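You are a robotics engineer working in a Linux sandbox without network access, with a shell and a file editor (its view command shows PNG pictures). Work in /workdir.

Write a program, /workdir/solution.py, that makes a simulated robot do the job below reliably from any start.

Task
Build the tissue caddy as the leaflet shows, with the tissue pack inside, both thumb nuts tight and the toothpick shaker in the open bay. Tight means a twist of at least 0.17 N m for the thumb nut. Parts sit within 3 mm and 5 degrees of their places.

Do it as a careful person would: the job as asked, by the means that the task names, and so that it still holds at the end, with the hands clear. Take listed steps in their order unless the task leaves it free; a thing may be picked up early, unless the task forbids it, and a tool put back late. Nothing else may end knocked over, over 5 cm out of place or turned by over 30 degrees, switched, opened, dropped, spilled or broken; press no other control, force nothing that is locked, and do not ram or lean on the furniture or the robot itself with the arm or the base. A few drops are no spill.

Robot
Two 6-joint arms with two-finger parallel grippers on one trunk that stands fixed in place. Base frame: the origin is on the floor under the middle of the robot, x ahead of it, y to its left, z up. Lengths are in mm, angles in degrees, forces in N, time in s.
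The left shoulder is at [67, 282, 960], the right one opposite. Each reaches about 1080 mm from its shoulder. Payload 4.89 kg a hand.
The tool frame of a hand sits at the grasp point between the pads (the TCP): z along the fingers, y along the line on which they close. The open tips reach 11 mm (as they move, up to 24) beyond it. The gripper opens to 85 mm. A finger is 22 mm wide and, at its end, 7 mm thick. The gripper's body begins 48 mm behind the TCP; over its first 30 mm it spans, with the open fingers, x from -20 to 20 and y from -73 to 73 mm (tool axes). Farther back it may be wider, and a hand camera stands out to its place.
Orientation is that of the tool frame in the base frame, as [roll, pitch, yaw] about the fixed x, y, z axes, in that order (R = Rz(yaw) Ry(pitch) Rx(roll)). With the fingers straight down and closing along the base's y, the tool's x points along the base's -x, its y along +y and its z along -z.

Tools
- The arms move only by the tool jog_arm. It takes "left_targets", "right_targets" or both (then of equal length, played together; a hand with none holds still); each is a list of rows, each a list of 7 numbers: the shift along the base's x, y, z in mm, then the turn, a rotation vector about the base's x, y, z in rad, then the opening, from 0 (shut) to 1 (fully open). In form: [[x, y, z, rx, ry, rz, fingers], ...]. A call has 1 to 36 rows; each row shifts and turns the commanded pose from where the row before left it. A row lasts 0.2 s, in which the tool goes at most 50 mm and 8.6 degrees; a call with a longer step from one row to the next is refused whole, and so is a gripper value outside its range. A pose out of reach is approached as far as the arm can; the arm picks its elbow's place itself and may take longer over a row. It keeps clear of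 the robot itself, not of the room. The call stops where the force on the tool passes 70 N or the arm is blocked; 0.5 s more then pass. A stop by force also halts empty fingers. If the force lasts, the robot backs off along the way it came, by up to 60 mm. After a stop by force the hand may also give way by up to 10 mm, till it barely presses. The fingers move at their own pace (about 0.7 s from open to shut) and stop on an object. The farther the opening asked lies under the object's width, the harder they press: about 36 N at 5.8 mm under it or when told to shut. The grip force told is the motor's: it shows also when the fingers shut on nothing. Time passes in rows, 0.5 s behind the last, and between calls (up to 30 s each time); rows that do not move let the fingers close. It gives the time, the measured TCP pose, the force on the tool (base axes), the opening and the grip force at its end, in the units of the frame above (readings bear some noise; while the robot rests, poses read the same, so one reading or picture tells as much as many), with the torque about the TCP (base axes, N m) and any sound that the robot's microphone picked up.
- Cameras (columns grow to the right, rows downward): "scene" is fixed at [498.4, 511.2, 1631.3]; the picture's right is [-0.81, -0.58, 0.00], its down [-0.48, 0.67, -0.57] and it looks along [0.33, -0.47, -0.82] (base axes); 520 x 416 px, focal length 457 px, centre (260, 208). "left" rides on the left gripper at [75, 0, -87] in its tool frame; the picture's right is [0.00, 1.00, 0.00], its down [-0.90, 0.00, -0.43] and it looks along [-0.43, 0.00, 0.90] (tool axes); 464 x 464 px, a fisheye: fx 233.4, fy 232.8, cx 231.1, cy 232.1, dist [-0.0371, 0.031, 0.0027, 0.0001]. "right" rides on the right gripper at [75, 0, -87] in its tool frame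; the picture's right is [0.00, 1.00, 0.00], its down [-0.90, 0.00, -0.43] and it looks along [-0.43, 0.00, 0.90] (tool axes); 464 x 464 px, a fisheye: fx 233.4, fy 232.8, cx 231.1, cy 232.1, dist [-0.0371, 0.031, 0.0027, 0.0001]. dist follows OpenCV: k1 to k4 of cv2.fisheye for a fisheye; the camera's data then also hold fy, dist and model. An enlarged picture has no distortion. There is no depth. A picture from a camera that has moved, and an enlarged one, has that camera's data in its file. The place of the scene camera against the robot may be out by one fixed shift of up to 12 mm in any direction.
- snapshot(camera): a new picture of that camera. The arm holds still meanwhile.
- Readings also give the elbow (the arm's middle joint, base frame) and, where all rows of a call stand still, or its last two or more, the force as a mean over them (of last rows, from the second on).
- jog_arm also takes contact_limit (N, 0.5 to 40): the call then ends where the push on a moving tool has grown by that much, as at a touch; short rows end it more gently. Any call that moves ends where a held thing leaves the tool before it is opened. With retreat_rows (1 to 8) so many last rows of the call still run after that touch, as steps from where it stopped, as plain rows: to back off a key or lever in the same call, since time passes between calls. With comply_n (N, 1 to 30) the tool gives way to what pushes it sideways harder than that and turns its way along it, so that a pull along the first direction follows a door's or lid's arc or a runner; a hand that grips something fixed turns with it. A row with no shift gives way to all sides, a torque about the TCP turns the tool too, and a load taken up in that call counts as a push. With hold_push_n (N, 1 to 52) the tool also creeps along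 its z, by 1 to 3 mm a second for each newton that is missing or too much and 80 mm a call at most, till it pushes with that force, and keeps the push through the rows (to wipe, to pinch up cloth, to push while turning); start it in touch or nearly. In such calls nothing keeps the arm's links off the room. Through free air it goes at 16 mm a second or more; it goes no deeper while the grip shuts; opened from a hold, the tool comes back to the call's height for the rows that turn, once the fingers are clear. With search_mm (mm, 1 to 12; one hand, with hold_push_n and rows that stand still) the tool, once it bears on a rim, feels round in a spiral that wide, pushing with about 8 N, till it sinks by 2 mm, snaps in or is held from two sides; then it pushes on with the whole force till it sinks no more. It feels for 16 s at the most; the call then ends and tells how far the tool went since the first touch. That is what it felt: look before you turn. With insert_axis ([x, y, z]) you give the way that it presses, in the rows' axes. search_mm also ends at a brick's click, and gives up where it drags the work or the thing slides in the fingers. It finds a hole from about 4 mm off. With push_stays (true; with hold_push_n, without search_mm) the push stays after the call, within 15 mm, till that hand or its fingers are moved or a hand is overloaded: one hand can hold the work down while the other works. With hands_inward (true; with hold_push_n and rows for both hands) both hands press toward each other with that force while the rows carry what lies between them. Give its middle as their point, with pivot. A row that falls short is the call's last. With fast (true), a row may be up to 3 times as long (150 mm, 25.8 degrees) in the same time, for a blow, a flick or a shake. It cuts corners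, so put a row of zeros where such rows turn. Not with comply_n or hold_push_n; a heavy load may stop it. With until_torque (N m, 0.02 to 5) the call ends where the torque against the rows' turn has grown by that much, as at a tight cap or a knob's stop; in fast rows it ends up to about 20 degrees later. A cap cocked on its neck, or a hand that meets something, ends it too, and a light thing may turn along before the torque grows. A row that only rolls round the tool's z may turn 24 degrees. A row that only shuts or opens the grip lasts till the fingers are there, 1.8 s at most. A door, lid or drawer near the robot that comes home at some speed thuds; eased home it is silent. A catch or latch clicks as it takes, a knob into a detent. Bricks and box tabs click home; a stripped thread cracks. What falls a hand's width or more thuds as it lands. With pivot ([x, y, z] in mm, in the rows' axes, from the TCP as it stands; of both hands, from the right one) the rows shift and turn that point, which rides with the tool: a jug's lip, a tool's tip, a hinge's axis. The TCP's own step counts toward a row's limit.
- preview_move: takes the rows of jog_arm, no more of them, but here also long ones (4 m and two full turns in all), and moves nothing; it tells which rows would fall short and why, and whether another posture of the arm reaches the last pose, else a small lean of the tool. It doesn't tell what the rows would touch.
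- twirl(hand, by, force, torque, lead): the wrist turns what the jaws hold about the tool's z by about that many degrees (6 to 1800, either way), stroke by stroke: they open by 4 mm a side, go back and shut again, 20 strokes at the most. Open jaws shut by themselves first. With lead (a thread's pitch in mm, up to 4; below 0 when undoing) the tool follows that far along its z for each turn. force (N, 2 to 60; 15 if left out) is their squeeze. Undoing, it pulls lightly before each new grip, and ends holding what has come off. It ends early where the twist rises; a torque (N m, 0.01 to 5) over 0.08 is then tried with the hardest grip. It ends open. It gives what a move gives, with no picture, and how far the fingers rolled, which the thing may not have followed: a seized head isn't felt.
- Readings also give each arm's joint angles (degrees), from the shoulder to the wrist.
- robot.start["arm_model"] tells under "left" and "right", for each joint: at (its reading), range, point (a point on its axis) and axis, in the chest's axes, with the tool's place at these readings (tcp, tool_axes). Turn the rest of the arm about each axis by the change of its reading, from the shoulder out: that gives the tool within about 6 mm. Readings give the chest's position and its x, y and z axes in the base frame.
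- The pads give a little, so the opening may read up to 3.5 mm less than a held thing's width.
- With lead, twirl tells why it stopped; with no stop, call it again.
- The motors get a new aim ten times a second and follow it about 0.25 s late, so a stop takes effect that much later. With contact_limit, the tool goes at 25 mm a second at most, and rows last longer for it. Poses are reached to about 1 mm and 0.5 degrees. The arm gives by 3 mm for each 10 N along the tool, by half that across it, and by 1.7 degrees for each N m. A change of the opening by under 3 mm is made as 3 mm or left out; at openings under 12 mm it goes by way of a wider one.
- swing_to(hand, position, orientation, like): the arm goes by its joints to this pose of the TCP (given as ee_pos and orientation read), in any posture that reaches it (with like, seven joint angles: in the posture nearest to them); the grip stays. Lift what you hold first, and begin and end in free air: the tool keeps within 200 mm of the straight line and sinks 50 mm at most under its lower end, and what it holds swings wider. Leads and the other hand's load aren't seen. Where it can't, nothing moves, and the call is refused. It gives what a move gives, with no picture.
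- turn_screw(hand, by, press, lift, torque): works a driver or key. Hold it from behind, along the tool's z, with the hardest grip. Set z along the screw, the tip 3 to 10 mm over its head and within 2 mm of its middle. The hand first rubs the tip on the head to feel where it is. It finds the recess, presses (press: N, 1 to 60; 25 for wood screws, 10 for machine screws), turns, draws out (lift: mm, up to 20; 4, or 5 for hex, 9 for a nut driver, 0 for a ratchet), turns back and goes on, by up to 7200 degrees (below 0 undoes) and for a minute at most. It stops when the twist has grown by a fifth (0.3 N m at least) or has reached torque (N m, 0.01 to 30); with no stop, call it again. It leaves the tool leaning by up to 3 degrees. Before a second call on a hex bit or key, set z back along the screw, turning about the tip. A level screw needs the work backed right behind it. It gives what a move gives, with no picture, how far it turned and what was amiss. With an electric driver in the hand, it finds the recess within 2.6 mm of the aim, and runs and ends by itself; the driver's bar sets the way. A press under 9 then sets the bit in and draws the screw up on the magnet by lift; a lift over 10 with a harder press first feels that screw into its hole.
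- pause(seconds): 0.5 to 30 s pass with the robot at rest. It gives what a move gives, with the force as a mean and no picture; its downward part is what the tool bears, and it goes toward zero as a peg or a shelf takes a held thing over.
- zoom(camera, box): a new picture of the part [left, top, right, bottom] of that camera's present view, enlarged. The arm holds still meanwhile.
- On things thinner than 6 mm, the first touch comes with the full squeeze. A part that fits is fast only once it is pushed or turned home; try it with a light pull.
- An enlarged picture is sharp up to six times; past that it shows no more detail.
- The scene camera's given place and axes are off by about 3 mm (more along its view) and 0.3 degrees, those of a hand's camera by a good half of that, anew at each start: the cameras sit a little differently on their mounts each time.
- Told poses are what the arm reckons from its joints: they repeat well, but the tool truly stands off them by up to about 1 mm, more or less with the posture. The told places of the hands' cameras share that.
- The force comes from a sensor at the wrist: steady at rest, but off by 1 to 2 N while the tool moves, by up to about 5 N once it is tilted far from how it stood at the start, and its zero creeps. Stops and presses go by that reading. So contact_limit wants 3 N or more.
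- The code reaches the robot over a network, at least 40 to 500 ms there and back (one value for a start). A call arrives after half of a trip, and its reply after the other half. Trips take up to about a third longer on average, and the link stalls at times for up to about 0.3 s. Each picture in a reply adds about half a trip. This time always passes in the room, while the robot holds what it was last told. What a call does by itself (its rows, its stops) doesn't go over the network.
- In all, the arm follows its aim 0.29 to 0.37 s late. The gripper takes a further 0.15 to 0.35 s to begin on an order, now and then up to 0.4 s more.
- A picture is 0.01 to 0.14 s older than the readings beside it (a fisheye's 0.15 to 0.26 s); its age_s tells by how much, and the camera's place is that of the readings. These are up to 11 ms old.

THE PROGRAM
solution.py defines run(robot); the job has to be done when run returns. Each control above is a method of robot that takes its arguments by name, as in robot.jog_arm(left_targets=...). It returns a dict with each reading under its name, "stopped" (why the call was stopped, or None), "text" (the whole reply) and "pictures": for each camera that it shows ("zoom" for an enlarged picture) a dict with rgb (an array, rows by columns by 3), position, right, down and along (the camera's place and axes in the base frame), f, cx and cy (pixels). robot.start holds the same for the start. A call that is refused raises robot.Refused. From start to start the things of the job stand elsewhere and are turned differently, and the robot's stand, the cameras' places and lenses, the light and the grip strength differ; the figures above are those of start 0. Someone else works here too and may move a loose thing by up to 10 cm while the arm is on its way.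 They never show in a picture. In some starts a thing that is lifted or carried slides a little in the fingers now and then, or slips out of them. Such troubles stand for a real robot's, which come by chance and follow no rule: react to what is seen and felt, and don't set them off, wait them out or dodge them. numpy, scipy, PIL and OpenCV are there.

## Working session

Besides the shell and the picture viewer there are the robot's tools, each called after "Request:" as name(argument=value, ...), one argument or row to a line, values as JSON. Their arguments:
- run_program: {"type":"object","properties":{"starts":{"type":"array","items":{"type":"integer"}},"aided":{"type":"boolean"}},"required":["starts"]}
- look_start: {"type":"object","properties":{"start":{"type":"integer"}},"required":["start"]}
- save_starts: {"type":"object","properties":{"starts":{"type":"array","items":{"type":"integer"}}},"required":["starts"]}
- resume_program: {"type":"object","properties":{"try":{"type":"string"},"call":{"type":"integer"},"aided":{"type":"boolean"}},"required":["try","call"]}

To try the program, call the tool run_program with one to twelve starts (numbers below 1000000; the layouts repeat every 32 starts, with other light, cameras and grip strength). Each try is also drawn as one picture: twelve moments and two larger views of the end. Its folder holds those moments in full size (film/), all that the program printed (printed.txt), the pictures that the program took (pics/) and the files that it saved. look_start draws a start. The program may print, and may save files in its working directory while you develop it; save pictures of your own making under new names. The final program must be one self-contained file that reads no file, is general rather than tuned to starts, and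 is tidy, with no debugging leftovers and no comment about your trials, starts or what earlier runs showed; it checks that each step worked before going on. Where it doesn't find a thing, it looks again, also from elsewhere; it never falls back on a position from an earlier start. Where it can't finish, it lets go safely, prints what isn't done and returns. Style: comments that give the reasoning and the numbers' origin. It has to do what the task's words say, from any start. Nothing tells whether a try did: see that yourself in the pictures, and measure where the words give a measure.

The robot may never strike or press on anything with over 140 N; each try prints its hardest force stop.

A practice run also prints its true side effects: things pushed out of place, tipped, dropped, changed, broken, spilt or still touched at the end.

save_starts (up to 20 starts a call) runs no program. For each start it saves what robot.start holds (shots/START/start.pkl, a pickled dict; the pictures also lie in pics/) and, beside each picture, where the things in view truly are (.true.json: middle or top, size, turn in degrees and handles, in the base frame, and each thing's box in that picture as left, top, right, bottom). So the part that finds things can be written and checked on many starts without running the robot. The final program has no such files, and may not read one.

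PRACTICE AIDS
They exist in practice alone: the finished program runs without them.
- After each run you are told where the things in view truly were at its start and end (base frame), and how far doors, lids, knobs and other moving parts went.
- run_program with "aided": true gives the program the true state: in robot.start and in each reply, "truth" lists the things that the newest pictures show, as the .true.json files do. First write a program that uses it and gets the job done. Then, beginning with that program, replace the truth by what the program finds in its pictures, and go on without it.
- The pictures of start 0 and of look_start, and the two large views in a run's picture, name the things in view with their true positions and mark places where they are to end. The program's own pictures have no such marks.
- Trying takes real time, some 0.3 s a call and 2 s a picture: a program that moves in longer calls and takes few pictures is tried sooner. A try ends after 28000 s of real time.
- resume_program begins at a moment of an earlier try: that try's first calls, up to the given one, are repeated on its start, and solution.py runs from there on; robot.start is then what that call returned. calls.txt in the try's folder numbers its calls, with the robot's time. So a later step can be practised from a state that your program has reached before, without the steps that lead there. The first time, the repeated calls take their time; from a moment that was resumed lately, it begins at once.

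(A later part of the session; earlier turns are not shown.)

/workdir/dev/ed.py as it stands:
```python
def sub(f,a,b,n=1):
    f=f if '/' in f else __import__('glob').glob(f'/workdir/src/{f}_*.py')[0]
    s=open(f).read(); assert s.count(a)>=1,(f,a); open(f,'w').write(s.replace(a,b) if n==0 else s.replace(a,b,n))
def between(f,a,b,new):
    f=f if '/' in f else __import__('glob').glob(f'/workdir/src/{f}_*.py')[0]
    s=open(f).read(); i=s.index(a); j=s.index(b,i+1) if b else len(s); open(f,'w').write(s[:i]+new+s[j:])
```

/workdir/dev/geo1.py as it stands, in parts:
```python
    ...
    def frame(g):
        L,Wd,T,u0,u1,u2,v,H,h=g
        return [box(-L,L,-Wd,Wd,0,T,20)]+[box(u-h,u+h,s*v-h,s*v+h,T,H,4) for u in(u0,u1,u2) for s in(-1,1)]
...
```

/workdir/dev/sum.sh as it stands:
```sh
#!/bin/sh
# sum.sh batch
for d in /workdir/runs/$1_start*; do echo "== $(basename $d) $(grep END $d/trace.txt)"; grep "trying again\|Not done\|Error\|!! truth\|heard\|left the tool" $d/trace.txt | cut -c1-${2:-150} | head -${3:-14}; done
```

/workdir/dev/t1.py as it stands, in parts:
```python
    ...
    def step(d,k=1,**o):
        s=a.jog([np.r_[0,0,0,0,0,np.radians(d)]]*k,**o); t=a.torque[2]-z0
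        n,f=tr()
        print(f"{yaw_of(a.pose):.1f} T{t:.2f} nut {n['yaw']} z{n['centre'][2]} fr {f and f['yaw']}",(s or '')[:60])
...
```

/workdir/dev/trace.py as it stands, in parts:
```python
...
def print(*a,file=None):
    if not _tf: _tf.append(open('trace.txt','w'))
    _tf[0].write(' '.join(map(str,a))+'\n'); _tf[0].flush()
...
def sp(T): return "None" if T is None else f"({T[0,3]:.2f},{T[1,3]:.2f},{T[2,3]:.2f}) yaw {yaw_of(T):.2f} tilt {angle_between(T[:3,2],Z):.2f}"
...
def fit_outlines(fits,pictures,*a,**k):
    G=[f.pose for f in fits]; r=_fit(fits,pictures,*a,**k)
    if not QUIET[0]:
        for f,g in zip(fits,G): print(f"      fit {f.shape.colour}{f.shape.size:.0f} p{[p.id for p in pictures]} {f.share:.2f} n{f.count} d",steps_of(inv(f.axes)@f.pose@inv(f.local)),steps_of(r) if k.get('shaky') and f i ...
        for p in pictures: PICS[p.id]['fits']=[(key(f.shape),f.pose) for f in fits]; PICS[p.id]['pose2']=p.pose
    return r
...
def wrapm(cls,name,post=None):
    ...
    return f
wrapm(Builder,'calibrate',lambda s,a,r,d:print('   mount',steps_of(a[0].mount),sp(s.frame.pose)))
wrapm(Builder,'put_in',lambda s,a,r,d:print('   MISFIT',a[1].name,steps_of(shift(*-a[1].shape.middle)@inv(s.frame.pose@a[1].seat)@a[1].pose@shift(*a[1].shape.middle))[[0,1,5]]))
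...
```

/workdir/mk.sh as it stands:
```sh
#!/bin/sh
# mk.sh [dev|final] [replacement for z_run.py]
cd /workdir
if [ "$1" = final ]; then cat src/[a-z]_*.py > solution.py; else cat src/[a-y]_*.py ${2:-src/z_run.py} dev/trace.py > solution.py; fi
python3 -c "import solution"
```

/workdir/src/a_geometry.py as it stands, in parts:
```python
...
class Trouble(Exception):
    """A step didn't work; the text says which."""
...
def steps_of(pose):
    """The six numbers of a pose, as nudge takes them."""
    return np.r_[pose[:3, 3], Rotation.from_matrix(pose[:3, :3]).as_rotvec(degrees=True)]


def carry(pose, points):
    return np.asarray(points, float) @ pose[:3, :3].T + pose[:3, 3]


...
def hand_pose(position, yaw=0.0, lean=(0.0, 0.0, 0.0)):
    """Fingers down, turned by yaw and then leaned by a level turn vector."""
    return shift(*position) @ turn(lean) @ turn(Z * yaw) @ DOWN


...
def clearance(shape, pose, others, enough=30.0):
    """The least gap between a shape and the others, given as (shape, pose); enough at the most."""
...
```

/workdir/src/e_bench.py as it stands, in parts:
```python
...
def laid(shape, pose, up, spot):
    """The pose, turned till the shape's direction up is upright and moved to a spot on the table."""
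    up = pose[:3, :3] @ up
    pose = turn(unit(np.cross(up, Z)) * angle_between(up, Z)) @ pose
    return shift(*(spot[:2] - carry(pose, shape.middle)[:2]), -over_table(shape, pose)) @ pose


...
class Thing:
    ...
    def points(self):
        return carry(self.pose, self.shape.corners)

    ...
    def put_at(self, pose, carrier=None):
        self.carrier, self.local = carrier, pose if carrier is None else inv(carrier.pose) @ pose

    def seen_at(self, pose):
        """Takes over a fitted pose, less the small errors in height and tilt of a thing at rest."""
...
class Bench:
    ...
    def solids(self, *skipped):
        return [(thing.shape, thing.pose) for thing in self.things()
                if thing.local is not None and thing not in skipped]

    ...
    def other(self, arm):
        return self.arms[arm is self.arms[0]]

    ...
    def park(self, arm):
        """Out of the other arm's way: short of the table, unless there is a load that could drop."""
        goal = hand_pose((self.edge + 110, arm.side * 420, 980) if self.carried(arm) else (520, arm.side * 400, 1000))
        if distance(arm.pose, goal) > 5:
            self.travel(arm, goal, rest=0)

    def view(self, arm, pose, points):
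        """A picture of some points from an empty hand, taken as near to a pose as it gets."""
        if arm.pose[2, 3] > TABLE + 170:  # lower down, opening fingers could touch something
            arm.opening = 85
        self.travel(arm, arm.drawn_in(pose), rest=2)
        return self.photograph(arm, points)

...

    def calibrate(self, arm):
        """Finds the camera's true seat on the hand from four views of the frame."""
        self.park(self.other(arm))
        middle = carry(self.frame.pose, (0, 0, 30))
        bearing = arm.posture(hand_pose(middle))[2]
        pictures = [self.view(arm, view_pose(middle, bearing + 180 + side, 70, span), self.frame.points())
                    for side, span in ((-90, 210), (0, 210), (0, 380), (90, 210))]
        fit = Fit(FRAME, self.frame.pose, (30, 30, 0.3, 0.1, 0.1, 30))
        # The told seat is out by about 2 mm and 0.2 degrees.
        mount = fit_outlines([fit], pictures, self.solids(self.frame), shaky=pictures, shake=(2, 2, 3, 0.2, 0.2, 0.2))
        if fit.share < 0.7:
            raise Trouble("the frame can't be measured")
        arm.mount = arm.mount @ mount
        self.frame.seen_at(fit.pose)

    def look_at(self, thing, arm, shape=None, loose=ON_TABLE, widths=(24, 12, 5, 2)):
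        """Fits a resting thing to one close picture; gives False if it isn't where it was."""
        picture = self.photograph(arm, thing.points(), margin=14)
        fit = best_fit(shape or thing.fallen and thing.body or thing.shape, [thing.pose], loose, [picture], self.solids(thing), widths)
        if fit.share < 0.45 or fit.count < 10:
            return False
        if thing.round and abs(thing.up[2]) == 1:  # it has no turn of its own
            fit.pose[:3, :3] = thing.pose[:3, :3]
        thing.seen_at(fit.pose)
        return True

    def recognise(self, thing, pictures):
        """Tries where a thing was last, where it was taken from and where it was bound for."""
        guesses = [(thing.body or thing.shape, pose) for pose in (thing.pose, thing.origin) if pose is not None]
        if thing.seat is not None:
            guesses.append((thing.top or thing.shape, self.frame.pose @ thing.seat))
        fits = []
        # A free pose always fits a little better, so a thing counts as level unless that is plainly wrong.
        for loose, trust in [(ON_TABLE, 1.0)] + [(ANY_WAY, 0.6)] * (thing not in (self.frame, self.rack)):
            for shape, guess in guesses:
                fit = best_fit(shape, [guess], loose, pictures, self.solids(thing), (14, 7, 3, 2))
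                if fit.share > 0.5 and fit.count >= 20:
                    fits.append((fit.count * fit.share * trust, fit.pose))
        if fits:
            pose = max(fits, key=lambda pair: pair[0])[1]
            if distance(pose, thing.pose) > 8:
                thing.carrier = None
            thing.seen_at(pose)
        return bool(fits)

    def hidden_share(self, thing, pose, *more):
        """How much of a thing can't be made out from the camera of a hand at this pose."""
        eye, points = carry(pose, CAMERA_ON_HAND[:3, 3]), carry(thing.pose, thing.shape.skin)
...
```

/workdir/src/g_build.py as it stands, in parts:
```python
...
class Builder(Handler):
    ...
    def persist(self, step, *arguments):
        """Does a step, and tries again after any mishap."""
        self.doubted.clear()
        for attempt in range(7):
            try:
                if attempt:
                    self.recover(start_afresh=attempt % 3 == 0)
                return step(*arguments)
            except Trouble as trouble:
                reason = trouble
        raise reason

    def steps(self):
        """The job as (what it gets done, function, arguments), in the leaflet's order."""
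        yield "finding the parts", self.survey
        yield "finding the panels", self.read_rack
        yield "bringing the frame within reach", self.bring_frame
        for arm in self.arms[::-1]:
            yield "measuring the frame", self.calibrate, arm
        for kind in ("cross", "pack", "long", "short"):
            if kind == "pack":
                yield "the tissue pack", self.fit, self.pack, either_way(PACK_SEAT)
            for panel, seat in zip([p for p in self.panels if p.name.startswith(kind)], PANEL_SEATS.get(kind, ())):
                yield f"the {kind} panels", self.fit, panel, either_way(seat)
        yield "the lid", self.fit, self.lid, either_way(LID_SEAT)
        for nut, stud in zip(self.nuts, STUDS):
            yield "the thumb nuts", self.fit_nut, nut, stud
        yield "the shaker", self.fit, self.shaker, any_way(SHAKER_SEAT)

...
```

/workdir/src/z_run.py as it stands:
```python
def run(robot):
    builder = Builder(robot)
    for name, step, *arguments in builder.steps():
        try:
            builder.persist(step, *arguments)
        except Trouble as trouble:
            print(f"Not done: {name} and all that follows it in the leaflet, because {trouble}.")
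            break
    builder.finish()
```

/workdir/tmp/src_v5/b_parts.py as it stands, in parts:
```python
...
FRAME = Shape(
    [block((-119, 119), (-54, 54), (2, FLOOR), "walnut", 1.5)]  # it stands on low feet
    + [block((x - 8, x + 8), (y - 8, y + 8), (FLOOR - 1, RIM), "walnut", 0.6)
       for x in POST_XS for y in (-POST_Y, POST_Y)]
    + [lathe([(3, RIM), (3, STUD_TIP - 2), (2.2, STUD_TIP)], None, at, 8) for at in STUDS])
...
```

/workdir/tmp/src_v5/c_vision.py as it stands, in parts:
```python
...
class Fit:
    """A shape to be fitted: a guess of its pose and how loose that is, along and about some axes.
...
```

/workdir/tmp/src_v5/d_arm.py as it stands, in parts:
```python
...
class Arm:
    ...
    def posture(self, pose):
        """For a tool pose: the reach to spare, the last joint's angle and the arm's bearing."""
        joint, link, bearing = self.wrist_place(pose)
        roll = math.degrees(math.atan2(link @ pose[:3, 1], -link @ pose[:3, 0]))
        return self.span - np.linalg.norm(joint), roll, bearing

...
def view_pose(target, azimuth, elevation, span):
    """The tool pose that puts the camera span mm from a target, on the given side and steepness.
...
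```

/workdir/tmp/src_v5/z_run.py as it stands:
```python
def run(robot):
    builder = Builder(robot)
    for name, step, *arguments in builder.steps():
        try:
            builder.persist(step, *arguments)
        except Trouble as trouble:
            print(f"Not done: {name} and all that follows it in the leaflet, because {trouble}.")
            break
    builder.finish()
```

Request:
run_program(
  starts=[96,97,98,99],
  aided=true,
)

```text
start 96: the program ran to its end; ended at 990 s after 438 calls; force stops 0; side effects: tc long0 on the floor; picture: runs/028_start96/film.png
truly, at the start (base frame, mm): caddy frame middle [848.0, 42.0, 787.0], turned -98.0 degrees; cross panel middle [905.0, 253.0, 779.0], turned 13.0 degrees; cross panel middle [884.0, 346.0, 779.0], turned 13.0 degrees; cross panel middle [870.0, 409.0, 779.0], turned 13.0 degrees; long panel middle [863.0, 440.0, 779.0], turned 13.0 degrees; long panel middle [891.0, 315.0, 779.0], turned 13.0 degrees; short panel middle [898.0, 284.0, 779.0], turned 13.0 degrees; short panel middle [877.0, 378.0, 779.0], turned 13.0 degrees; tissue pack middle [686.0, -110.0, 765.0], turned -141.0 degrees; slotted lid middle [875.0, -266.0, 756.0], turned -62.0 degrees; toothpick shaker middle [1000.0, 28.0, 783.0], turned 18.0 degrees; thumb nut middle [711.0, 244.0, 747.0], turned -73.0 degrees; thumb nut middle [946.0, -32.0, 747.0], turned -94.0 degrees; lid rest middle [875.0, -266.0, 746.0], turned -62.0 degrees; panel stand middle [884.0, 346.0, 753.0], turned -77.0 degrees
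truly, at the end (base frame, mm): caddy frame middle [780.0, 62.0, 787.0], turned -74.0 degrees; cross panel middle [905.0, 253.0, 779.0], turned 13.0 degrees; cross panel middle [751.0, 163.0, 787.0], turned 16.0 degrees; cross panel middle [870.0, 409.0, 779.0], turned 13.0 degrees; long panel middle [433.0, -461.0, 2.0], turned -90.0 degrees; long panel middle [891.0, 315.0, 779.0], turned 13.0 degrees; short panel middle [762.0, -21.0, 787.0], turned 106.0 degrees; short panel middle [877.0, 378.0, 779.0], turned 13.0 degrees; tissue pack middle [686.0, -110.0, 765.0], turned -141.0 degrees; slotted lid middle [875.0, -266.0, 756.0], turned -62.0 degrees; toothpick shaker middle [1000.0, 28.0, 783.0], turned 18.0 degrees; thumb nut middle [711.0, 244.0, 747.0], turned -73.0 degrees; thumb nut middle [946.0, -32.0, 747.0], turned -94.0 degrees; panel stand middle [884.0, 346.0, 753.0], turned -77.0 degrees

start 97: the program ran to its end; ended at 836 s after 336 calls; force stops 0; side effects: none; picture: runs/028_start97/film.png
truly, at the start (base frame, mm): caddy frame middle [879.0, -28.0, 787.0], turned -86.0 degrees; cross panel middle [871.0, 187.0, 779.0], turned -24.0 degrees; cross panel middle [910.0, 275.0, 779.0], turned -24.0 degrees; cross panel middle [936.0, 333.0, 779.0], turned -24.0 degrees; long panel middle [949.0, 362.0, 779.0], turned -24.0 degrees; long panel middle [897.0, 246.0, 779.0], turned -24.0 degrees; short panel middle [884.0, 216.0, 779.0], turned -24.0 degrees; short panel middle [923.0, 304.0, 779.0], turned -24.0 degrees; tissue pack middle [787.0, -246.0, 765.0], turned -93.0 degrees; slotted lid middle [933.0, -326.0, 756.0], turned -58.0 degrees; toothpick shaker middle [751.0, -19.0, 783.0], turned 64.0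 degrees; thumb nut middle [689.0, 90.0, 747.0], turned -146.0 degrees; thumb nut middle [985.0, 17.0, 747.0], turned 95.0 degrees; lid rest middle [933.0, -326.0, 746.0], turned -58.0 degrees; black tray middle [265.0, 880.0, 755.0], turned 0.0 degrees
truly, at the end (base frame, mm): caddy frame middle [781.0, 12.0, 787.0], turned -102.0 degrees; cross panel middle [870.0, 187.0, 779.0], turned -24.0 degrees; cross panel middle [803.0, 115.0, 787.0], turned 168.0 degrees; cross panel middle [936.0, 333.0, 779.0], turned -24.0 degrees; long panel middle [949.0, 362.0, 779.0], turned -24.0 degrees; long panel middle [748.0, 49.0, 787.0], turned -102.0 degrees; short panel middle [884.0, 216.0, 779.0], turned -24.0 degrees; short panel middle [726.0, -52.0, 787.0], turned -102.0 degrees; tissue pack middle [787.0, -246.0, 765.0], turned -93.0 degrees; slotted lid middle [933.0, -326.0, 756.0], turned -58.0 degrees; toothpick shaker middle [691.0, -179.0, 783.0], turned 64.0 degrees; thumb nut middle [689.0, 90.0, 747.0], turned -146.0 degrees; thumb nut middle [985.0, 17.0, 747.0], turned 95.0 degrees

start 98: the program ran to its end; ended at 653 s after 272 calls; force stops 0; side effects: none; picture: runs/028_start98/film.png
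truly, at the start (base frame, mm): caddy frame middle [840.0, -125.0, 787.0], turned 2.0 degrees; cross panel middle [866.0, 124.0, 779.0], turned 5.0 degrees; cross panel middle [857.0, 219.0, 779.0], turned 5.0 degrees; cross panel middle [851.0, 283.0, 779.0], turned 5.0 degrees; long panel middle [848.0, 315.0, 779.0], turned 5.0 degrees; long panel middle [860.0, 187.0, 779.0], turned 5.0 degrees; short panel middle [863.0, 156.0, 779.0], turned 5.0 degrees; short panel middle [854.0, 251.0, 779.0], turned 5.0 degrees; tissue pack middle [717.0, -331.0, 765.0], turned 147.0 degrees; slotted lid middle [850.0, -369.0, 756.0], turned -90.0 degrees; toothpick shaker middle [669.0, 266.0, 783.0], turned 66.0 degrees; thumb nut middle [685.0, -93.0, 747.0], turned 150.0 degrees; thumb nut middle [679.0, -149.0, 747.0], turned -26.0 degrees; panel stand middle [857.0, 219.0, 753.0], turned -85.0 degrees; lid rest middle [850.0, -369.0, 746.0], turned -90.0 degrees
truly, at the end (base frame, mm): caddy frame middle [740.0, 15.0, 787.0], turned -5.0 degrees; cross panel middle [866.0, 125.0, 779.0], turned 5.0 degrees; cross panel middle [635.0, 25.0, 787.0], turned 84.0 degrees; cross panel middle [851.0, 284.0, 779.0], turned 5.0 degrees; long panel middle [707.0, -22.0, 787.0], turned -5.0 degrees; long panel middle [860.0, 188.0, 779.0], turned 5.0 degrees; short panel middle [810.0, -31.0, 787.0], turned 174.0 degrees; short panel middle [854.0, 252.0, 779.0], turned 5.0 degrees; tissue pack middle [717.0, -331.0, 765.0], turned 147.0 degrees; slotted lid middle [850.0, -369.0, 756.0], turned -90.0 degrees; toothpick shaker middle [669.0, 266.0, 783.0], turned 66.0 degrees; thumb nut middle [684.0, -93.0, 747.0], turned 150.0 degrees; thumb nut middle [679.0, -149.0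, 747.0], turned -26.0 degrees; lid rest middle [850.0, -369.0, 746.0], turned -90.0 degrees

start 99: the program ran to its end; ended at 593 s after 239 calls; force stops 0; side effects: none; picture: runs/028_start99/film.png
truly, at the start (base frame, mm): caddy frame middle [861.0, -48.0, 787.0], turned -90.0 degrees; cross panel middle [889.0, 132.0, 779.0], turned -16.0 degrees; cross panel middle [914.0, 225.0, 779.0], turned -16.0 degrees; cross panel middle [932.0, 286.0, 779.0], turned -16.0 degrees; long panel middle [940.0, 317.0, 779.0], turned -16.0 degrees; long panel middle [906.0, 194.0, 779.0], turned -16.0 degrees; short panel middle [897.0, 163.0, 779.0], turned -16.0 degrees; short panel middle [923.0, 256.0, 779.0], turned -16.0 degrees; tissue pack middle [734.0, -257.0, 765.0], turned -127.0 degrees; slotted lid middle [895.0, -273.0, 756.0], turned -88.0 degrees; toothpick shaker middle [698.0, 126.0, 783.0], turned 93.0 degrees; thumb nut middle [742.0, -52.0, 747.0], turned 128.0 degrees; thumb nut middle [750.0, -156.0, 747.0], turned 8.0 degrees; lid rest middle [895.0, -273.0, 746.0], turned -88.0 degrees; panel stand middle [914.0, 225.0, 753.0], turned -106.0 degrees
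truly, at the end (base frame, mm): caddy frame middle [762.0, 51.0, 787.0], turned -51.0 degrees; cross panel middle [696.0, 133.0, 787.0], turned -141.0 degrees; cross panel middle [914.0, 225.0, 779.0], turned -16.0 degrees; cross panel middle [932.0, 286.0, 779.0], turned -16.0 degrees; long panel middle [940.0, 317.0, 779.0], turned -16.0 degrees; long panel middle [712.0, 49.0, 787.0], turned 129.0 degrees; short panel middle [777.0, -33.0, 787.0], turned 129.0 degrees; short panel middle [923.0, 256.0, 779.0], turned -16.0 degrees; tissue pack middle [683.0, -342.0, 765.0], turned -127.0 degrees; slotted lid middle [895.0, -273.0, 756.0], turned -88.0 degrees; toothpick shaker middle [661.0, 219.0, 783.0], turned 93.0 degrees; thumb nut middle [742.0, -52.0, 747.0], turned 128.0 degrees; thumb nut middle [750.0, -156.0, 747.0], turned 8.0 degrees
```

```bash
cd /workdir && sh dev/sum.sh 028 170 22; grep -A28 "hand_over" runs/028_start99/trace.txt | cut -c1-190 | head -42
```

```text
== 028_start96 END [438 990s] 142 pictures, cpu 30
      !! truth cross panel [653. 283. 742.] yaw 13.0 tilt 90 off [  4.27 -27.06 -79.44] 1
trying again: the cross panel isn't where it was
    [82 190s] jog_arm >> stopped in row 2 (left hand): the held thing left the tool; the commanded pose is now the measured one
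      !! truth long panel [ 433. -461.    2.] yaw -90.0 tilt 90 off [ -97.49 -233.97 -898.66] -12
trying again: the long panel is lost
trying again: the long panel isn't where it was
trying again: the long panel is lost
trying again: the long panel is lost
trying again: the long panel is lost
trying again: the long panel is lost
trying again: the long panel is lost
trying again: the long panel is lost
Not done: the long panels and all that follows it in the leaflet, because the long panel is lost.
      !! truth short panel [642. 403. 742.] yaw 10.0 tilt 90 off [  5.08 -27.03 -80.24] -2
trying again: the long panel is lost
== 028_start97 END [336 836s] 104 pictures, cpu 44
      !! truth shaker [ 691. -179.  783.] yaw 64.0 tilt 0 off [-3.01 -6.39 -0.  ] 0
trying again: the shaker is lost
      !! truth cross panel [739. 453. 742.] yaw -24.0 tilt 90 off [ -7.51 -15.7  -79.63] 0
      !! truth cross panel [805. 113. 887.] yaw 168.0 tilt 180 off [ 0.65 -0.42 -0.1 ] 0
      !! truth cross panel [803. 115. 787.] yaw 168.0 tilt 180 off [ 0.71 -0.29 -0.15] 0
      !! truth long panel [747. 362. 742.] yaw -24.0 tilt 90 off [-12.97 -29.13 -74.59] 0
      !! truth long panel [749.  48. 887.] yaw -102.0 tilt 180 off [ 0.07 -0.05 -0.45] 0
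      !! truth long panel [748.  50. 796.] yaw -102.0 tilt 180 off [ 0.57 -0.22 -0.5 ] 0
      !! truth short panel [765. 263. 742.] yaw -24.0 tilt 90 off [-10.05 -26.76 -79.46] 0
      !! truth short panel [726. -56. 888.] yaw -103.0 tilt 180 off [-0.6  -1.2  -0.05] -0
      !! truth short panel [726. -52. 787.] yaw -102.0 tilt 180 off [ 0.63  0.24 -0.08] 0
== 028_start98 END [272 653s] 65 pictures, cpu 26
      !! truth rack [857. 219. 753.] yaw -85.0 tilt 0 off [ 3.28 -5.35  0.  ] -1
      !! truth cross panel [669. 459. 742.] yaw -1.0 tilt 90 off [  2.01 -32.14 -79.82] -6
    [76 172s] jog_arm >> stopped in row 6 (left hand): the held thing left the tool; the commanded pose is now the measured one
trying again: the left arm was stopped: stopped in row 6 (left hand): the held thing left the tool; the commanded pose is now the measured one
      !! truth cross panel [707. 515. 742.] yaw 13.0 tilt 90 off [  36.2    65.67 -130.28] 14
      !! truth long panel [ 714. -127.  754.] yaw 8.0 tilt 91 off [  6.56 -21.75 -62.65] 3
      !! truth short panel [ 744. -105.  742.] yaw -20.0 tilt 90 off [  4.3  -32.28 -79.38] -26
trying again: the short panel wasn't taken over
      !! truth short panel [664. 418. 959.] yaw -87.0 tilt 91 off [-51.85  -2.07  -0.56] 3
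      !! truth short panel [642. 419. 742.] yaw -87.0 tilt 90 off [-50.11  -1.    -0.5 ] 3
      !! truth short panel [811. -31. 888.] yaw 175.0 tilt 180 off [ 0.4  -0.75  0.35] 0
      !! truth short panel [810. -31. 787.] yaw 174.0 tilt 180 off [-0.36 -0.14 -0.54] -0
== 028_start99 END [239 593s] 60 pictures, cpu 24
      !! truth shaker [661. 219. 783.] yaw 93.0 tilt 0 off [ 0.78  1.27 11.12] 0
      !! truth tissue pack [ 683. -342.  765.] yaw -127.0 tilt 0 off [-53.84 -83.    -0.  ] -0
      !! truth cross panel [750. 273. 742.] yaw -15.0 tilt 90 off [ -4.75 -17.08 -80.21] 0
      !! truth cross panel [695. 134. 887.] yaw -141.0 tilt 180 off [-0.89 -0.08 -0.65] 0
      !! truth cross panel [696. 133. 787.] yaw -141.0 tilt 180 off [-0.73  0.74 -0.31] 0
      !! truth long panel [718. 412. 742.] yaw -14.0 tilt 90 off [  7.36 -20.05 -75.32] 2
      !! truth long panel [711.  50. 888.] yaw 129.0 tilt 180 off [-0.79  0.53  0.25] 0
      !! truth long panel [711.  50. 887.] yaw 129.0 tilt 180 off [-0.79  0.53 -0.75] 0
      !! truth long panel [711.  50. 796.] yaw 129.0 tilt 180 off [-1.15  1.11 -0.51] 0
      !! truth short panel [757. 401. 742.] yaw -16.0 tilt 90 off [ -7.79 -28.97 -81.07] -1
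      !! truth short panel [777. -32. 888.] yaw 129.0 tilt 180 off [-0.68  0.63  0.05] 0
      !! truth short panel [777. -33. 787.] yaw 129.0 tilt 180 off [-0.8   0.46 -0.34] 0
[85 203s] hand_over cross panel 
   grasp cross panel   14.0 right [757.73 303.29 742.5 ] (164.9402486279819, array([-86.91,  23.38,   0.  ])) goal (696.15,133.20,756.00) yaw 38.63 tilt 0.00
   grasp cross panel   14.0 left [757.73 303.29 742.5 ] (-15.0597513720181, array([-86.91,  23.38,   0.  ])) goal (696.15,133.20,756.00) yaw -141.37 tilt 0.00
   grasp cross panel   left [745.53 257.95 756.96] (74.94024862798186, array([ 0.,  0., -0.])) goal (663.12,-100.00,940.00) yaw 0.00 tilt 45.00
      best pine92 p[29] 0.91 n98 d [ 0.07 -0.89 -0.34 -0.01 -0.01  0.22]
  [90 215s] opening 64.0 left [746.2, 257.1, 757.3] [-179.9, 0.0, -104.7] F [0.5, 0.9, 0.8] T [-0.12, 0.09, 0.01] w 71.1 26.8
  [95 233s] opening 0.0 right [663.1, -143.4, 983.5] [134.9, 0.2, -179.6] F [1.2, -1.3, 1.9] T [0.1, 0.18, 0.08] w 4.9 31.6
  [96 235s] opening 85.0 left [662.6, -99.5, 960.8] [179.7, 45.1, 89.6] F [-0.6, -0.1, 1.4] T [0.12, -0.07, 0.06] w 84.7 0.1
      !! truth cross panel [695. 134. 887.] yaw -141.0 tilt 180 off [-0.89 -0.08 -0.65] 0
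      best pine92 p[31, 30] 0.96 n167 d [ 1.14 -0.85  1.63 -0.   -0.23 -0.05]
      fit walnut273 p[31, 30] 0.76 n254 d [ 0.77 -0.53 -0.32 -0.   -0.04  0.07] [-0.01  0.39  0.27 -0.02  0.16 -0.01]
      fit pine92 p[31, 30] 0.94 n175 d [ 0.39 -0.88  1.01 -0.   -0.16 -0.02] 
   in hand [ 0.23 -0.91 61.34 -0.03 -0.13 -0.02] frame (762.42,50.64,740.00) yaw -51.31 tilt 0.00
   [110 268s] settled [ 0.15 -0.14  0.74 -0.13  0.07  0.08]
  [111 274s] lower right 32.0 -> 32.5 right [696.4, 133.4, 871.1] [179.9, -0.2, -141.4] F [0.9, -1.4, 0.4] T [0.19, 0.13, 0.02] w 4.9 32.0
    [112 279s] jog_arm >> stopped in row 21 (right hand): TOUCH
  [112 279s] lower right 61.5 -> 53.2 right [696.5, 133.2, 817.9] [179.9, -0.2, -141.4] F [0.4, -1.1, 0.8] T [0.17, 0.02, 0.02] w 4.9 32.5
      !! truth cross panel [696. 133. 787.] yaw -141.0 tilt 180 off [-0.73  0.74 -0.31] 0
      best walnut273 p[32] 0.95 n118 d [ 0.44  0.01 -0.01 -0.    0.    0.01]
  [114 281s] opening 14.0 right [696.5, 133.2, 817.9] [179.9, -0.2, -141.4] F [0.3, -1.0, 0.3] T [0.14, 0.03, 0.02] w 14.1 0.1
      best pine92 p[33] 0.69 n36 d [-0.06  0.08  0.   -0.    0.    0.14]
   MISFIT cross panel [-0.    0.1   0.14]
[117 284s] stand_up long panel
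   grasp long panel   14.0  left [903.93 193.24 813.7 ] (-15.548056766995597, array([ 0.,  0., -0.])) goal (712.45,49.05,766.00) yaw -51.31 tilt 0.00
      best pine152 p[34] 0.87 n142 d [ 2.28  0.87 -0.1  -0.06  0.04  0.05]
  [123 299s] opening -2.0 left [906.2, 194.1, 814.0] [-179.6, -0.1, 164.4] F [0.2, 0.1, 0.8] T [-0.03, 0.01, 0.02] w 4.9 32.3
      best pine152 p[35] 0.90 n101 d [-0.55  0.35  0.   -0.    0.   -0.1 ]
  [127 308s] opening 40.0 left [707.7, 419.9, 850.4] [159.9, 0.2, 164.4] F [0.6, 1.2, 0.9] T [-0.22, 0.12, 0.04] w 39.9 0.0
    [128 310s] pause >> 
--
[141 343s] hand_over long panel 
   grasp long panel   14.0 right [725.96 446.47 742.5 ] (165.8873899108881, array([-87.28,  21.94,   0.  ])) goal (711.83,49.48,766.00) yaw -51.37 tilt 0.00
   grasp long panel   14.0 right [725.96 446.47 742.5 ] (165.8873899108881, array([-87.28,  21.94,   0.  ])) goal (711.83,49.48,766.00) yaw -51.37 tilt 0.00
   grasp long panel   14.0 left [725.96 446.47 742.5 ] (-14.112610089111929, array([-87.28,  21.94,   0.  ])) goal (711.83,49.48,766.00) yaw 128.63 tilt 0.00
   grasp long panel   14.0 left [718.5  450.73 742.5 ] (5.887389910887339, array([-89.53,  -9.23,   0.  ])) goal (711.83,49.48,766.00) yaw 128.63 tilt 0.00
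   grasp long panel   left [667.01 425.26 759.43] (-14.112610089114733, array([ 0.,  0., -0.])) goal (773.13,280.00,940.00) yaw 0.00 tilt 45.00
      best pine152 p[42] 0.95 n156 d [ 0.73 -0.57 -1.42 -0.05 -0.13 -0.35]
  [146 356s] opening 54.5 left [668.7, 424.7, 759.5] [180.0, -0.1, 165.4] F [0.0, 0.2, 0.4] T [-0.04, -0.01, 0.03] w 61.6 26.9
  [152 378s] opening 0.0 right [773.0, 233.6, 986.7] [135.1, 0.2, 179.3] F [2.0, -2.0, 1.0] T [0.14, 0.24, 0.07] w 4.9 32.5
  [153 379s] opening 77.5 left [823.3, 269.7, 973.6] [134.8, -0.3, -0.3] F [-0.6, -0.4, 1.3] T [0.18, -0.07, 0.06] w 77.5 0.1
      !! truth long panel [711.  50. 888.] yaw 129.0 tilt 180 off [-0.79  0.53  0.25] 0
      !! truth long panel [711.  50. 887.] yaw 129.0 tilt 180 off [-0.79  0.53 -0.75] 0
```

```bash
cd /workdir && grep -B14 -A8 "left the tool" runs/028_start96/trace.txt | cut -c1-200 | head -30; grep -n "INJECTED" runs/028_start96/trace.txt; echo; grep -B14 -A12 "wasn't taken" runs/028_start98/trace.txt | cut -c1-200; echo;  grep -B12 -A14 "shaker is lost" runs/028_start97/trace.txt | cut -c1-200
```

```text
      best pine92 p[25, 26] 0.56 n121 d [ 0.37  0.21 -0.07  0.   -0.   -0.74]
      best pine92 p[25, 26] 0.00 n0 d [-0.  0.  0. -0.  0. -0.]
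      best pine92 p[25, 26] 0.04 n7 d [ -8.51   8.59  -0.01  -0.    -0.   -13.77]
      best pine92 p[25, 26] 0.92 n199 d [ 2.59  0.74  2.66 30.69 12.32  0.35]
      best pine92 p[25, 26] 0.00 n0 d [-0. -0.  0. -0.  0.  0.]
      best pine92 p[25, 26] 0.06 n5 d [ -1.     7.3   -0.14  -1.81  -0.88 -10.61]
   found (647.75,314.74,740.75) yaw 12.53 tilt 85.75
[72 162s] fit cross panel 
[72 162s] hand_over cross panel 
   grasp cross panel   14.0 right [657.3  253.27 745.54] (1.112240636933324, array([85.31,  4.  , -0.  ])) goal (751.98,162.55,756.00) yaw 15.90 tilt 0.00
   grasp cross panel   14.0 left [661.06 255.68 745.25] (-169.6385543291822, array([83.65, 18.86, -0.  ])) goal (751.98,162.55,756.00) yaw -164.10 tilt 0.00
   grasp cross panel   left [651.11 302.53 756.18] (-77.37996299761198, array([-4.66,  1.36,  0.  ])) goal (661.15,0.00,940.00) yaw 0.00 tilt 45.00
      best pine92 p[27] 0.51 n55 d [-0.97 -1.71 -0.72  0.04  0.01  0.78]
  [77 176s] opening 64.0 left [651.4, 301.7, 758.5] [-178.1, 4.5, 103.7] F [-0.2, 1.2, 6.5] T [0.05, -0.24, 0.01] w 70.8 18.1
    [82 190s] jog_arm >> stopped in row 2 (left hand): the held thing left the tool; the commanded pose is now the measured one
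  [82 190s] opening 0.0 right [656.7, -45.4, 983.4] [134.9, 6.8, 173.0] F [-3.3, 0.8, -0.9] T [-0.24, -0.19, -0.18] w 5.2 27.1
  [83 192s] opening 85.0 left [662.3, 3.5, 962.8] [-179.4, 45.3, 90.6] F [-1.0, 1.8, -1.4] T [-0.34, -0.1, 0.11] w 85.2 0.1
      best pine92 p[29, 28] 0.87 n135 d [-1.14 -0.11 -0.45 -0.   -0.46 -0.04]
      fit walnut273 p[29, 28] 0.86 n317 d [-1.59  0.13 -0.57 -0.05  0.   -0.11] [-1.26  0.25 -1.84  0.05 -0.04  0.  ]
      fit pine92 p[29, 28] 0.92 n147 d [ 0.22 -0.03 -0.77 -0.   -0.51 -0.01] 
   in hand [ 6.36 -0.1  60.65 -0.05  9.47 -0.  ] frame (779.15,61.74,740.00) yaw -74.21 tilt 0.00
   [93 216s] settled [ 0.04 -0.14 -0.24  0.04 -0.03 -0.01]
  [94 222s] lower right 32.0 -> 32.4 right [746.6, 161.7, 871.7] [-179.9, 9.5, -164.2] F [-1.2, 1.1, 0.4] T [-0.15, -0.17, -0.02] w 4.8 27.2
35:INJECTED drop cross panel [649.96 300.   740.  ]
112:INJECTED drop long panel [ 684.94 -460.    740.  ]
262:INJECTED drop short panel [639.99 420.   740.  ]

      best pine152 p[53, 54] 1.00 n106 d [-0.69  0.73 -0.   -0.   -0.01 -0.19]
      best pine152 p[53, 54] 1.00 n108 d [-0.27  0.61 -0.03 -0.14 -0.54 -0.37]
      best pine152 p[53, 54] 0.04 n11 d [14.78 -6.45  0.67 -2.35  5.13 24.29]
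      best pine152 p[53, 54] 1.00 n108 d [-0.27  0.61 -0.03 -0.13 -0.54 -0.37]
   found (705.31,-19.82,756.00) yaw -5.67 tilt 0.01
[207 491s] fit short panel 
[207 491s] hand_over short panel 
   grasp short panel   14.0 right [753.64 -77.74 742.5 ] (159.4621714532555, array([-84.28,  31.57,   0.  ])) goal (810.52,-30.58,756.00) yaw -5.48 tilt 0.00
   grasp short panel   14.0 left [753.64 -77.74 742.5 ] (-20.537828546744485, array([-84.28,  31.57,   0.  ])) goal (810.52,-30.58,756.00) yaw 174.52 tilt 0.00
   grasp short panel   left [ 737.17 -121.71  761.68] (69.4621714532602, array([ 0., -0.,  0.])) goal (772.10,-120.00,940.00) yaw 0.00 tilt 45.00
      best pine78 p[55] 0.93 n86 d [ 1.42  1.11 -0.31  0.03 -0.01  0.12]
  [213 507s] opening 44.0 left [738.9, -120.7, 763.0] [179.7, -0.1, -110.5] F [-0.4, 0.8, 3.2] T [-0.09, 0.0, 0.01] w 51.2 19.2
  [218 525s] opening 0.0 right [772.6, -162.0, 982.8] [134.7, -0.2, 179.7] F [0.3, 0.6, -0.7] T [-0.03, 0.06, 0.02] w 0.0 20.1
  [219 527s] opening 19.0 right [772.6, -162.0, 982.8] [134.7, -0.2, 179.7] F [0.3, 0.6, -0.7] T [0.0, 0.04, 0.01] w 18.7 0.1
trying again: the short panel wasn't taken over
[222 534s] recover 
[222 534s] find_again frame
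      !! truth short panel [664. 418. 959.] yaw -87.0 tilt 91 off [-51.85  -2.07  -0.56] 3
      best walnut273 p[56, 57] 0.91 n415 d [-0.36 -0.4   0.02 -0.02  0.02  0.18]
      best walnut273 p[56, 57] 0.04 n20 d [23.1  20.77  0.02 -0.    0.   -5.32]
   found (739.34,16.02,740.00) yaw -5.30 tilt 0.00
[227 547s] put_away left short panel
    [230 557s] jog_arm >> stopped in row 10 (left hand): TOUCH
  [230 557s] lower left 29.0 -> 25.2 left [675.8, 419.8, 763.5] [180.0, 0.0, -179.9] F [-0.2, 0.7, 1.0] T [-0.06, -0.03, 0.02] w 50.4 18.0
  [231 558s] opening 67.0 left [675.7, 419.7, 763.5] [180.0, 0.0, -179.9] F [-0.5, 0.4, 0.1] T [-0.04, -0.05, 0.02] w 67.1 0.1
[233 561s] find_again short panel
      !! truth short panel [642. 419. 742.] yaw -87.0 tilt 90 off [-50.11  -1.    -0.5 ] 3

      best green103 p[8, 9] 0.00 n0 d [ 0. -0.  0. -0.  0. -0.]
   examined False (690.14,-179.95,740.00) yaw -11.91 tilt 0.00 p 10
      locate green103 p[8, 9] ['690,-180,739,-1 s0.94 0.64', '690,-180,739,-1 s0.93 0.65']
   examined False (690.18,-180.02,740.00) yaw -0.66 tilt 0.00 p 13
      locate green103 p[16, 17] ['694,-173,740,-7 s0.90 0.44', '692,-154,759,-84 s0.86 0.44']
      !! truth shaker [ 691. -179.  783.] yaw 64.0 tilt 0 off [-3.01 -6.39 -0.  ] 0
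   examined False (694.01,-172.61,740.00) yaw -7.29 tilt 0.00 p 18
      locate green103 p[21, 22] ['688,-178,740,4 s0.93 0.40', '693,-175,740,1 s0.64 0.41']
   examined False (688.17,-177.52,740.00) yaw 4.45 tilt 0.00 p 23
      locate green103 p[26, 27] ['696,-151,759,-94 s0.89 0.50', '694,-170,740,5 s0.91 0.46', '696,-151,759,-94 s0.29 0.50']
   examined False (695.79,-151.12,758.94) yaw -94.10 tilt 89.00 p 28
      locate green103 p[31, 32] []
trying again: the shaker is lost
[89 230s] recover 
[89 230s] find_again frame
      best walnut273 p[33, 34] 0.95 n485 d [-1.68 -1.41 -0.43  0.03 -0.01 -0.87]
   found (878.01,-27.63,740.00) yaw -86.02 tilt 0.00
[93 239s] find_again shaker
      best green103 p[35, 36] 0.19 n25 d [-9.46 -8.49 -0.08  0.   -0.    8.33]
      best green103 p[35, 36] 0.00 n0 d [ 0. -0.  0. -0.  0. -0.]
      best green103 p[35, 36] 0.31 n39 d [ -0.76 -11.56 -11.52  20.65  -0.64 -10.37]
      best green103 p[35, 36] 0.00 n0 d [ 0. -0.  0. -0.  0. -0.]
      locate green103 p[35, 36] ['690,-180,740,7 s0.94 0.58', '690,-180,740,7 s0.94 0.57']
   examined False (690.18,-180.26,740.00) yaw 6.54 tilt 0.00 p 37
      locate green103 p[40, 41] ['694,-173,740,-8 s0.89 0.43', '691,-154,759,-84 s0.86 0.43']
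   examined False (693.67,-172.51,740.00) yaw -8.20 tilt 0.00 p 42
      locate green103 p[45, 46] ['693,-175,740,3 s0.93 0.46', '693,-175,740,1 s0.68 0.48']
```

```bash
cd /workdir && cat dev/v.py | head -40; ls runs/028_start98/film; python3 dev/v.py 028_start97:8,9,10,11,12,16
```

```text
exec(open('/workdir/dev/off.py').read())
ims=[]
for a in sys.argv[1:]:
    r,ks=a.split(':'); L=logs(r)
    for k in ks.split(','): ims.append(viewfit(L[int(k)]))
print([i.shape for i in ims])
save(ims,cols=2 if len(ims)<=4 else 3)
00_0s.png
01_30s.png
02_57s.png
03_87s.png
04_120s.png
05_163s.png
06_217s.png
07_278s.png
08_348s.png
09_431s.png
10_534s.png
11_653s.png
[(464, 464, 3), (464, 464, 3), (464, 464, 3), (464, 464, 3), (464, 464, 3), (464, 464, 3)]
```

View /workdir/tmp/a.png

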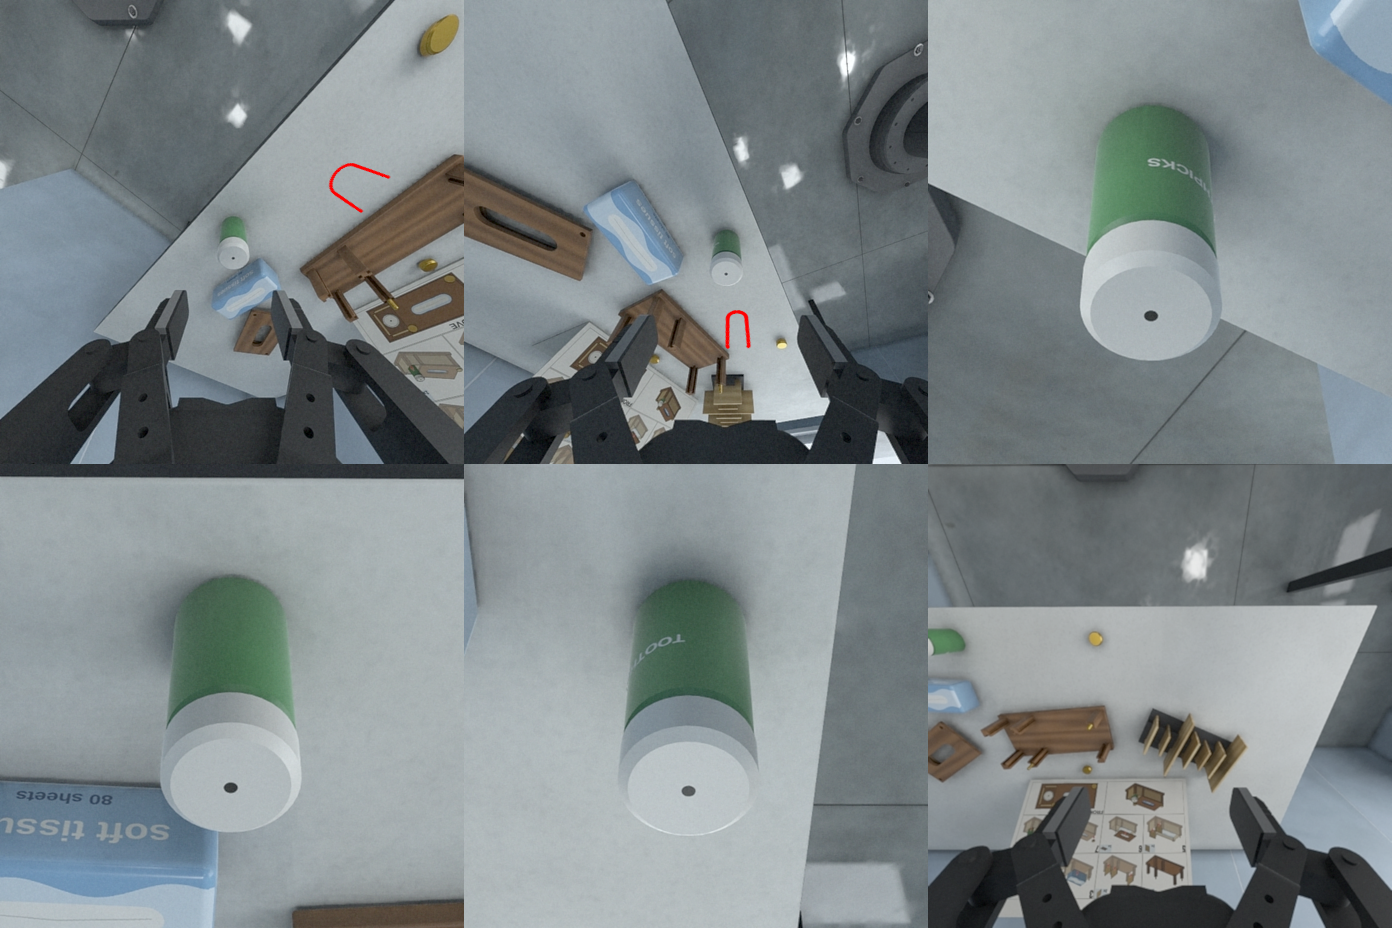

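```bash
cd /workdir && cat > tmp/e.py <<'EOF'
import sys; sys.path.insert(0,'/workdir/dev')
from ed import *
sub('e','''            thing.seen_at(pose)
        return bool(fits)
''','''            thing.seen_at(pose)
            if thing.fallen and clearance(thing.shape, pose, self.solids(thing)) > 4:  # nothing props it up
                thing.put_at(laid(thing.shape, pose, thing.up, thing.middle))
        return bool(fits)
''')
sub('g','''        yield "bringing the frame within reach", self.bring_frame
        for arm in self.arms[::-1]:
            yield "measuring the frame", self.calibrate, arm
''','''        yield "checking the cameras", self.calibrate
        yield "bringing the frame within reach", self.bring_frame
        yield "measuring the frame", self.calibrate  # again, in the postures that the work will take
''')
between('e','    def calibrate','    def look_at','''    def calibrate(self):
        """Finds each camera's true seat on its hand from four views of the frame."""
        for arm in self.arms[::-1]:
            self.park(self.other(arm))
            middle = carry(self.frame.pose, (0, 0, 30))
            bearing = arm.posture(hand_pose(middle))[2]
            pictures = [self.view(arm, view_pose(middle, bearing + 180 + side, 70, span), self.frame.points())
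                        for side, span in ((-90, 210), (0, 210), (0, 380), (90, 210))]
            fit = Fit(FRAME, self.frame.pose, (30, 30, 0.3, 0.1, 0.1, 30))
            error = (2, 2, 3, 0.2, 0.2, 0.2)  # the told seat is out by about this much
            mount = fit_outlines([fit], pictures, self.solids(self.frame), shaky=pictures, shake=error)
            if fit.share < 0.7:
                raise Trouble("the frame can't be measured")
            arm.mount = arm.mount @ mount
            self.frame.seen_at(fit.pose)

''')
sub('g','except Trouble as trouble:\n                reason','except (Trouble, ValueError, cv2.error) as trouble:  # the last two come from pictures of nothing\n                reason')
sub('g','''        raise reason
''','''        raise Trouble(reason)
''')
sub('dev/trace.py',"print('   mount',steps_of(a[0].mount),sp(s.frame.pose))","print('   mount',steps_of(s.arms[0].mount),steps_of(s.arms[1].mount),sp(s.frame.pose))")
sub('dev/trace.py',"wrapm(Builder,'calibrate',lambda","""_rec=Builder.recover
def rec(self,*a,**k):
    import sys
    return _rec(self,*a,**k)
_per=Builder.persist
def per(self,step,*a):
    def st(*a):
        try: return step(*a)
        except Trouble: raise
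        except Exception: print('Error',traceback.format_exc()[-900:]); raise
    return _per(self,st,*a)
Builder.persist=per
wrapm(Builder,'calibrate',lambda""")
EOF
python3 tmp/e.py; ./mk.sh dev
```

```text
(no output)
```

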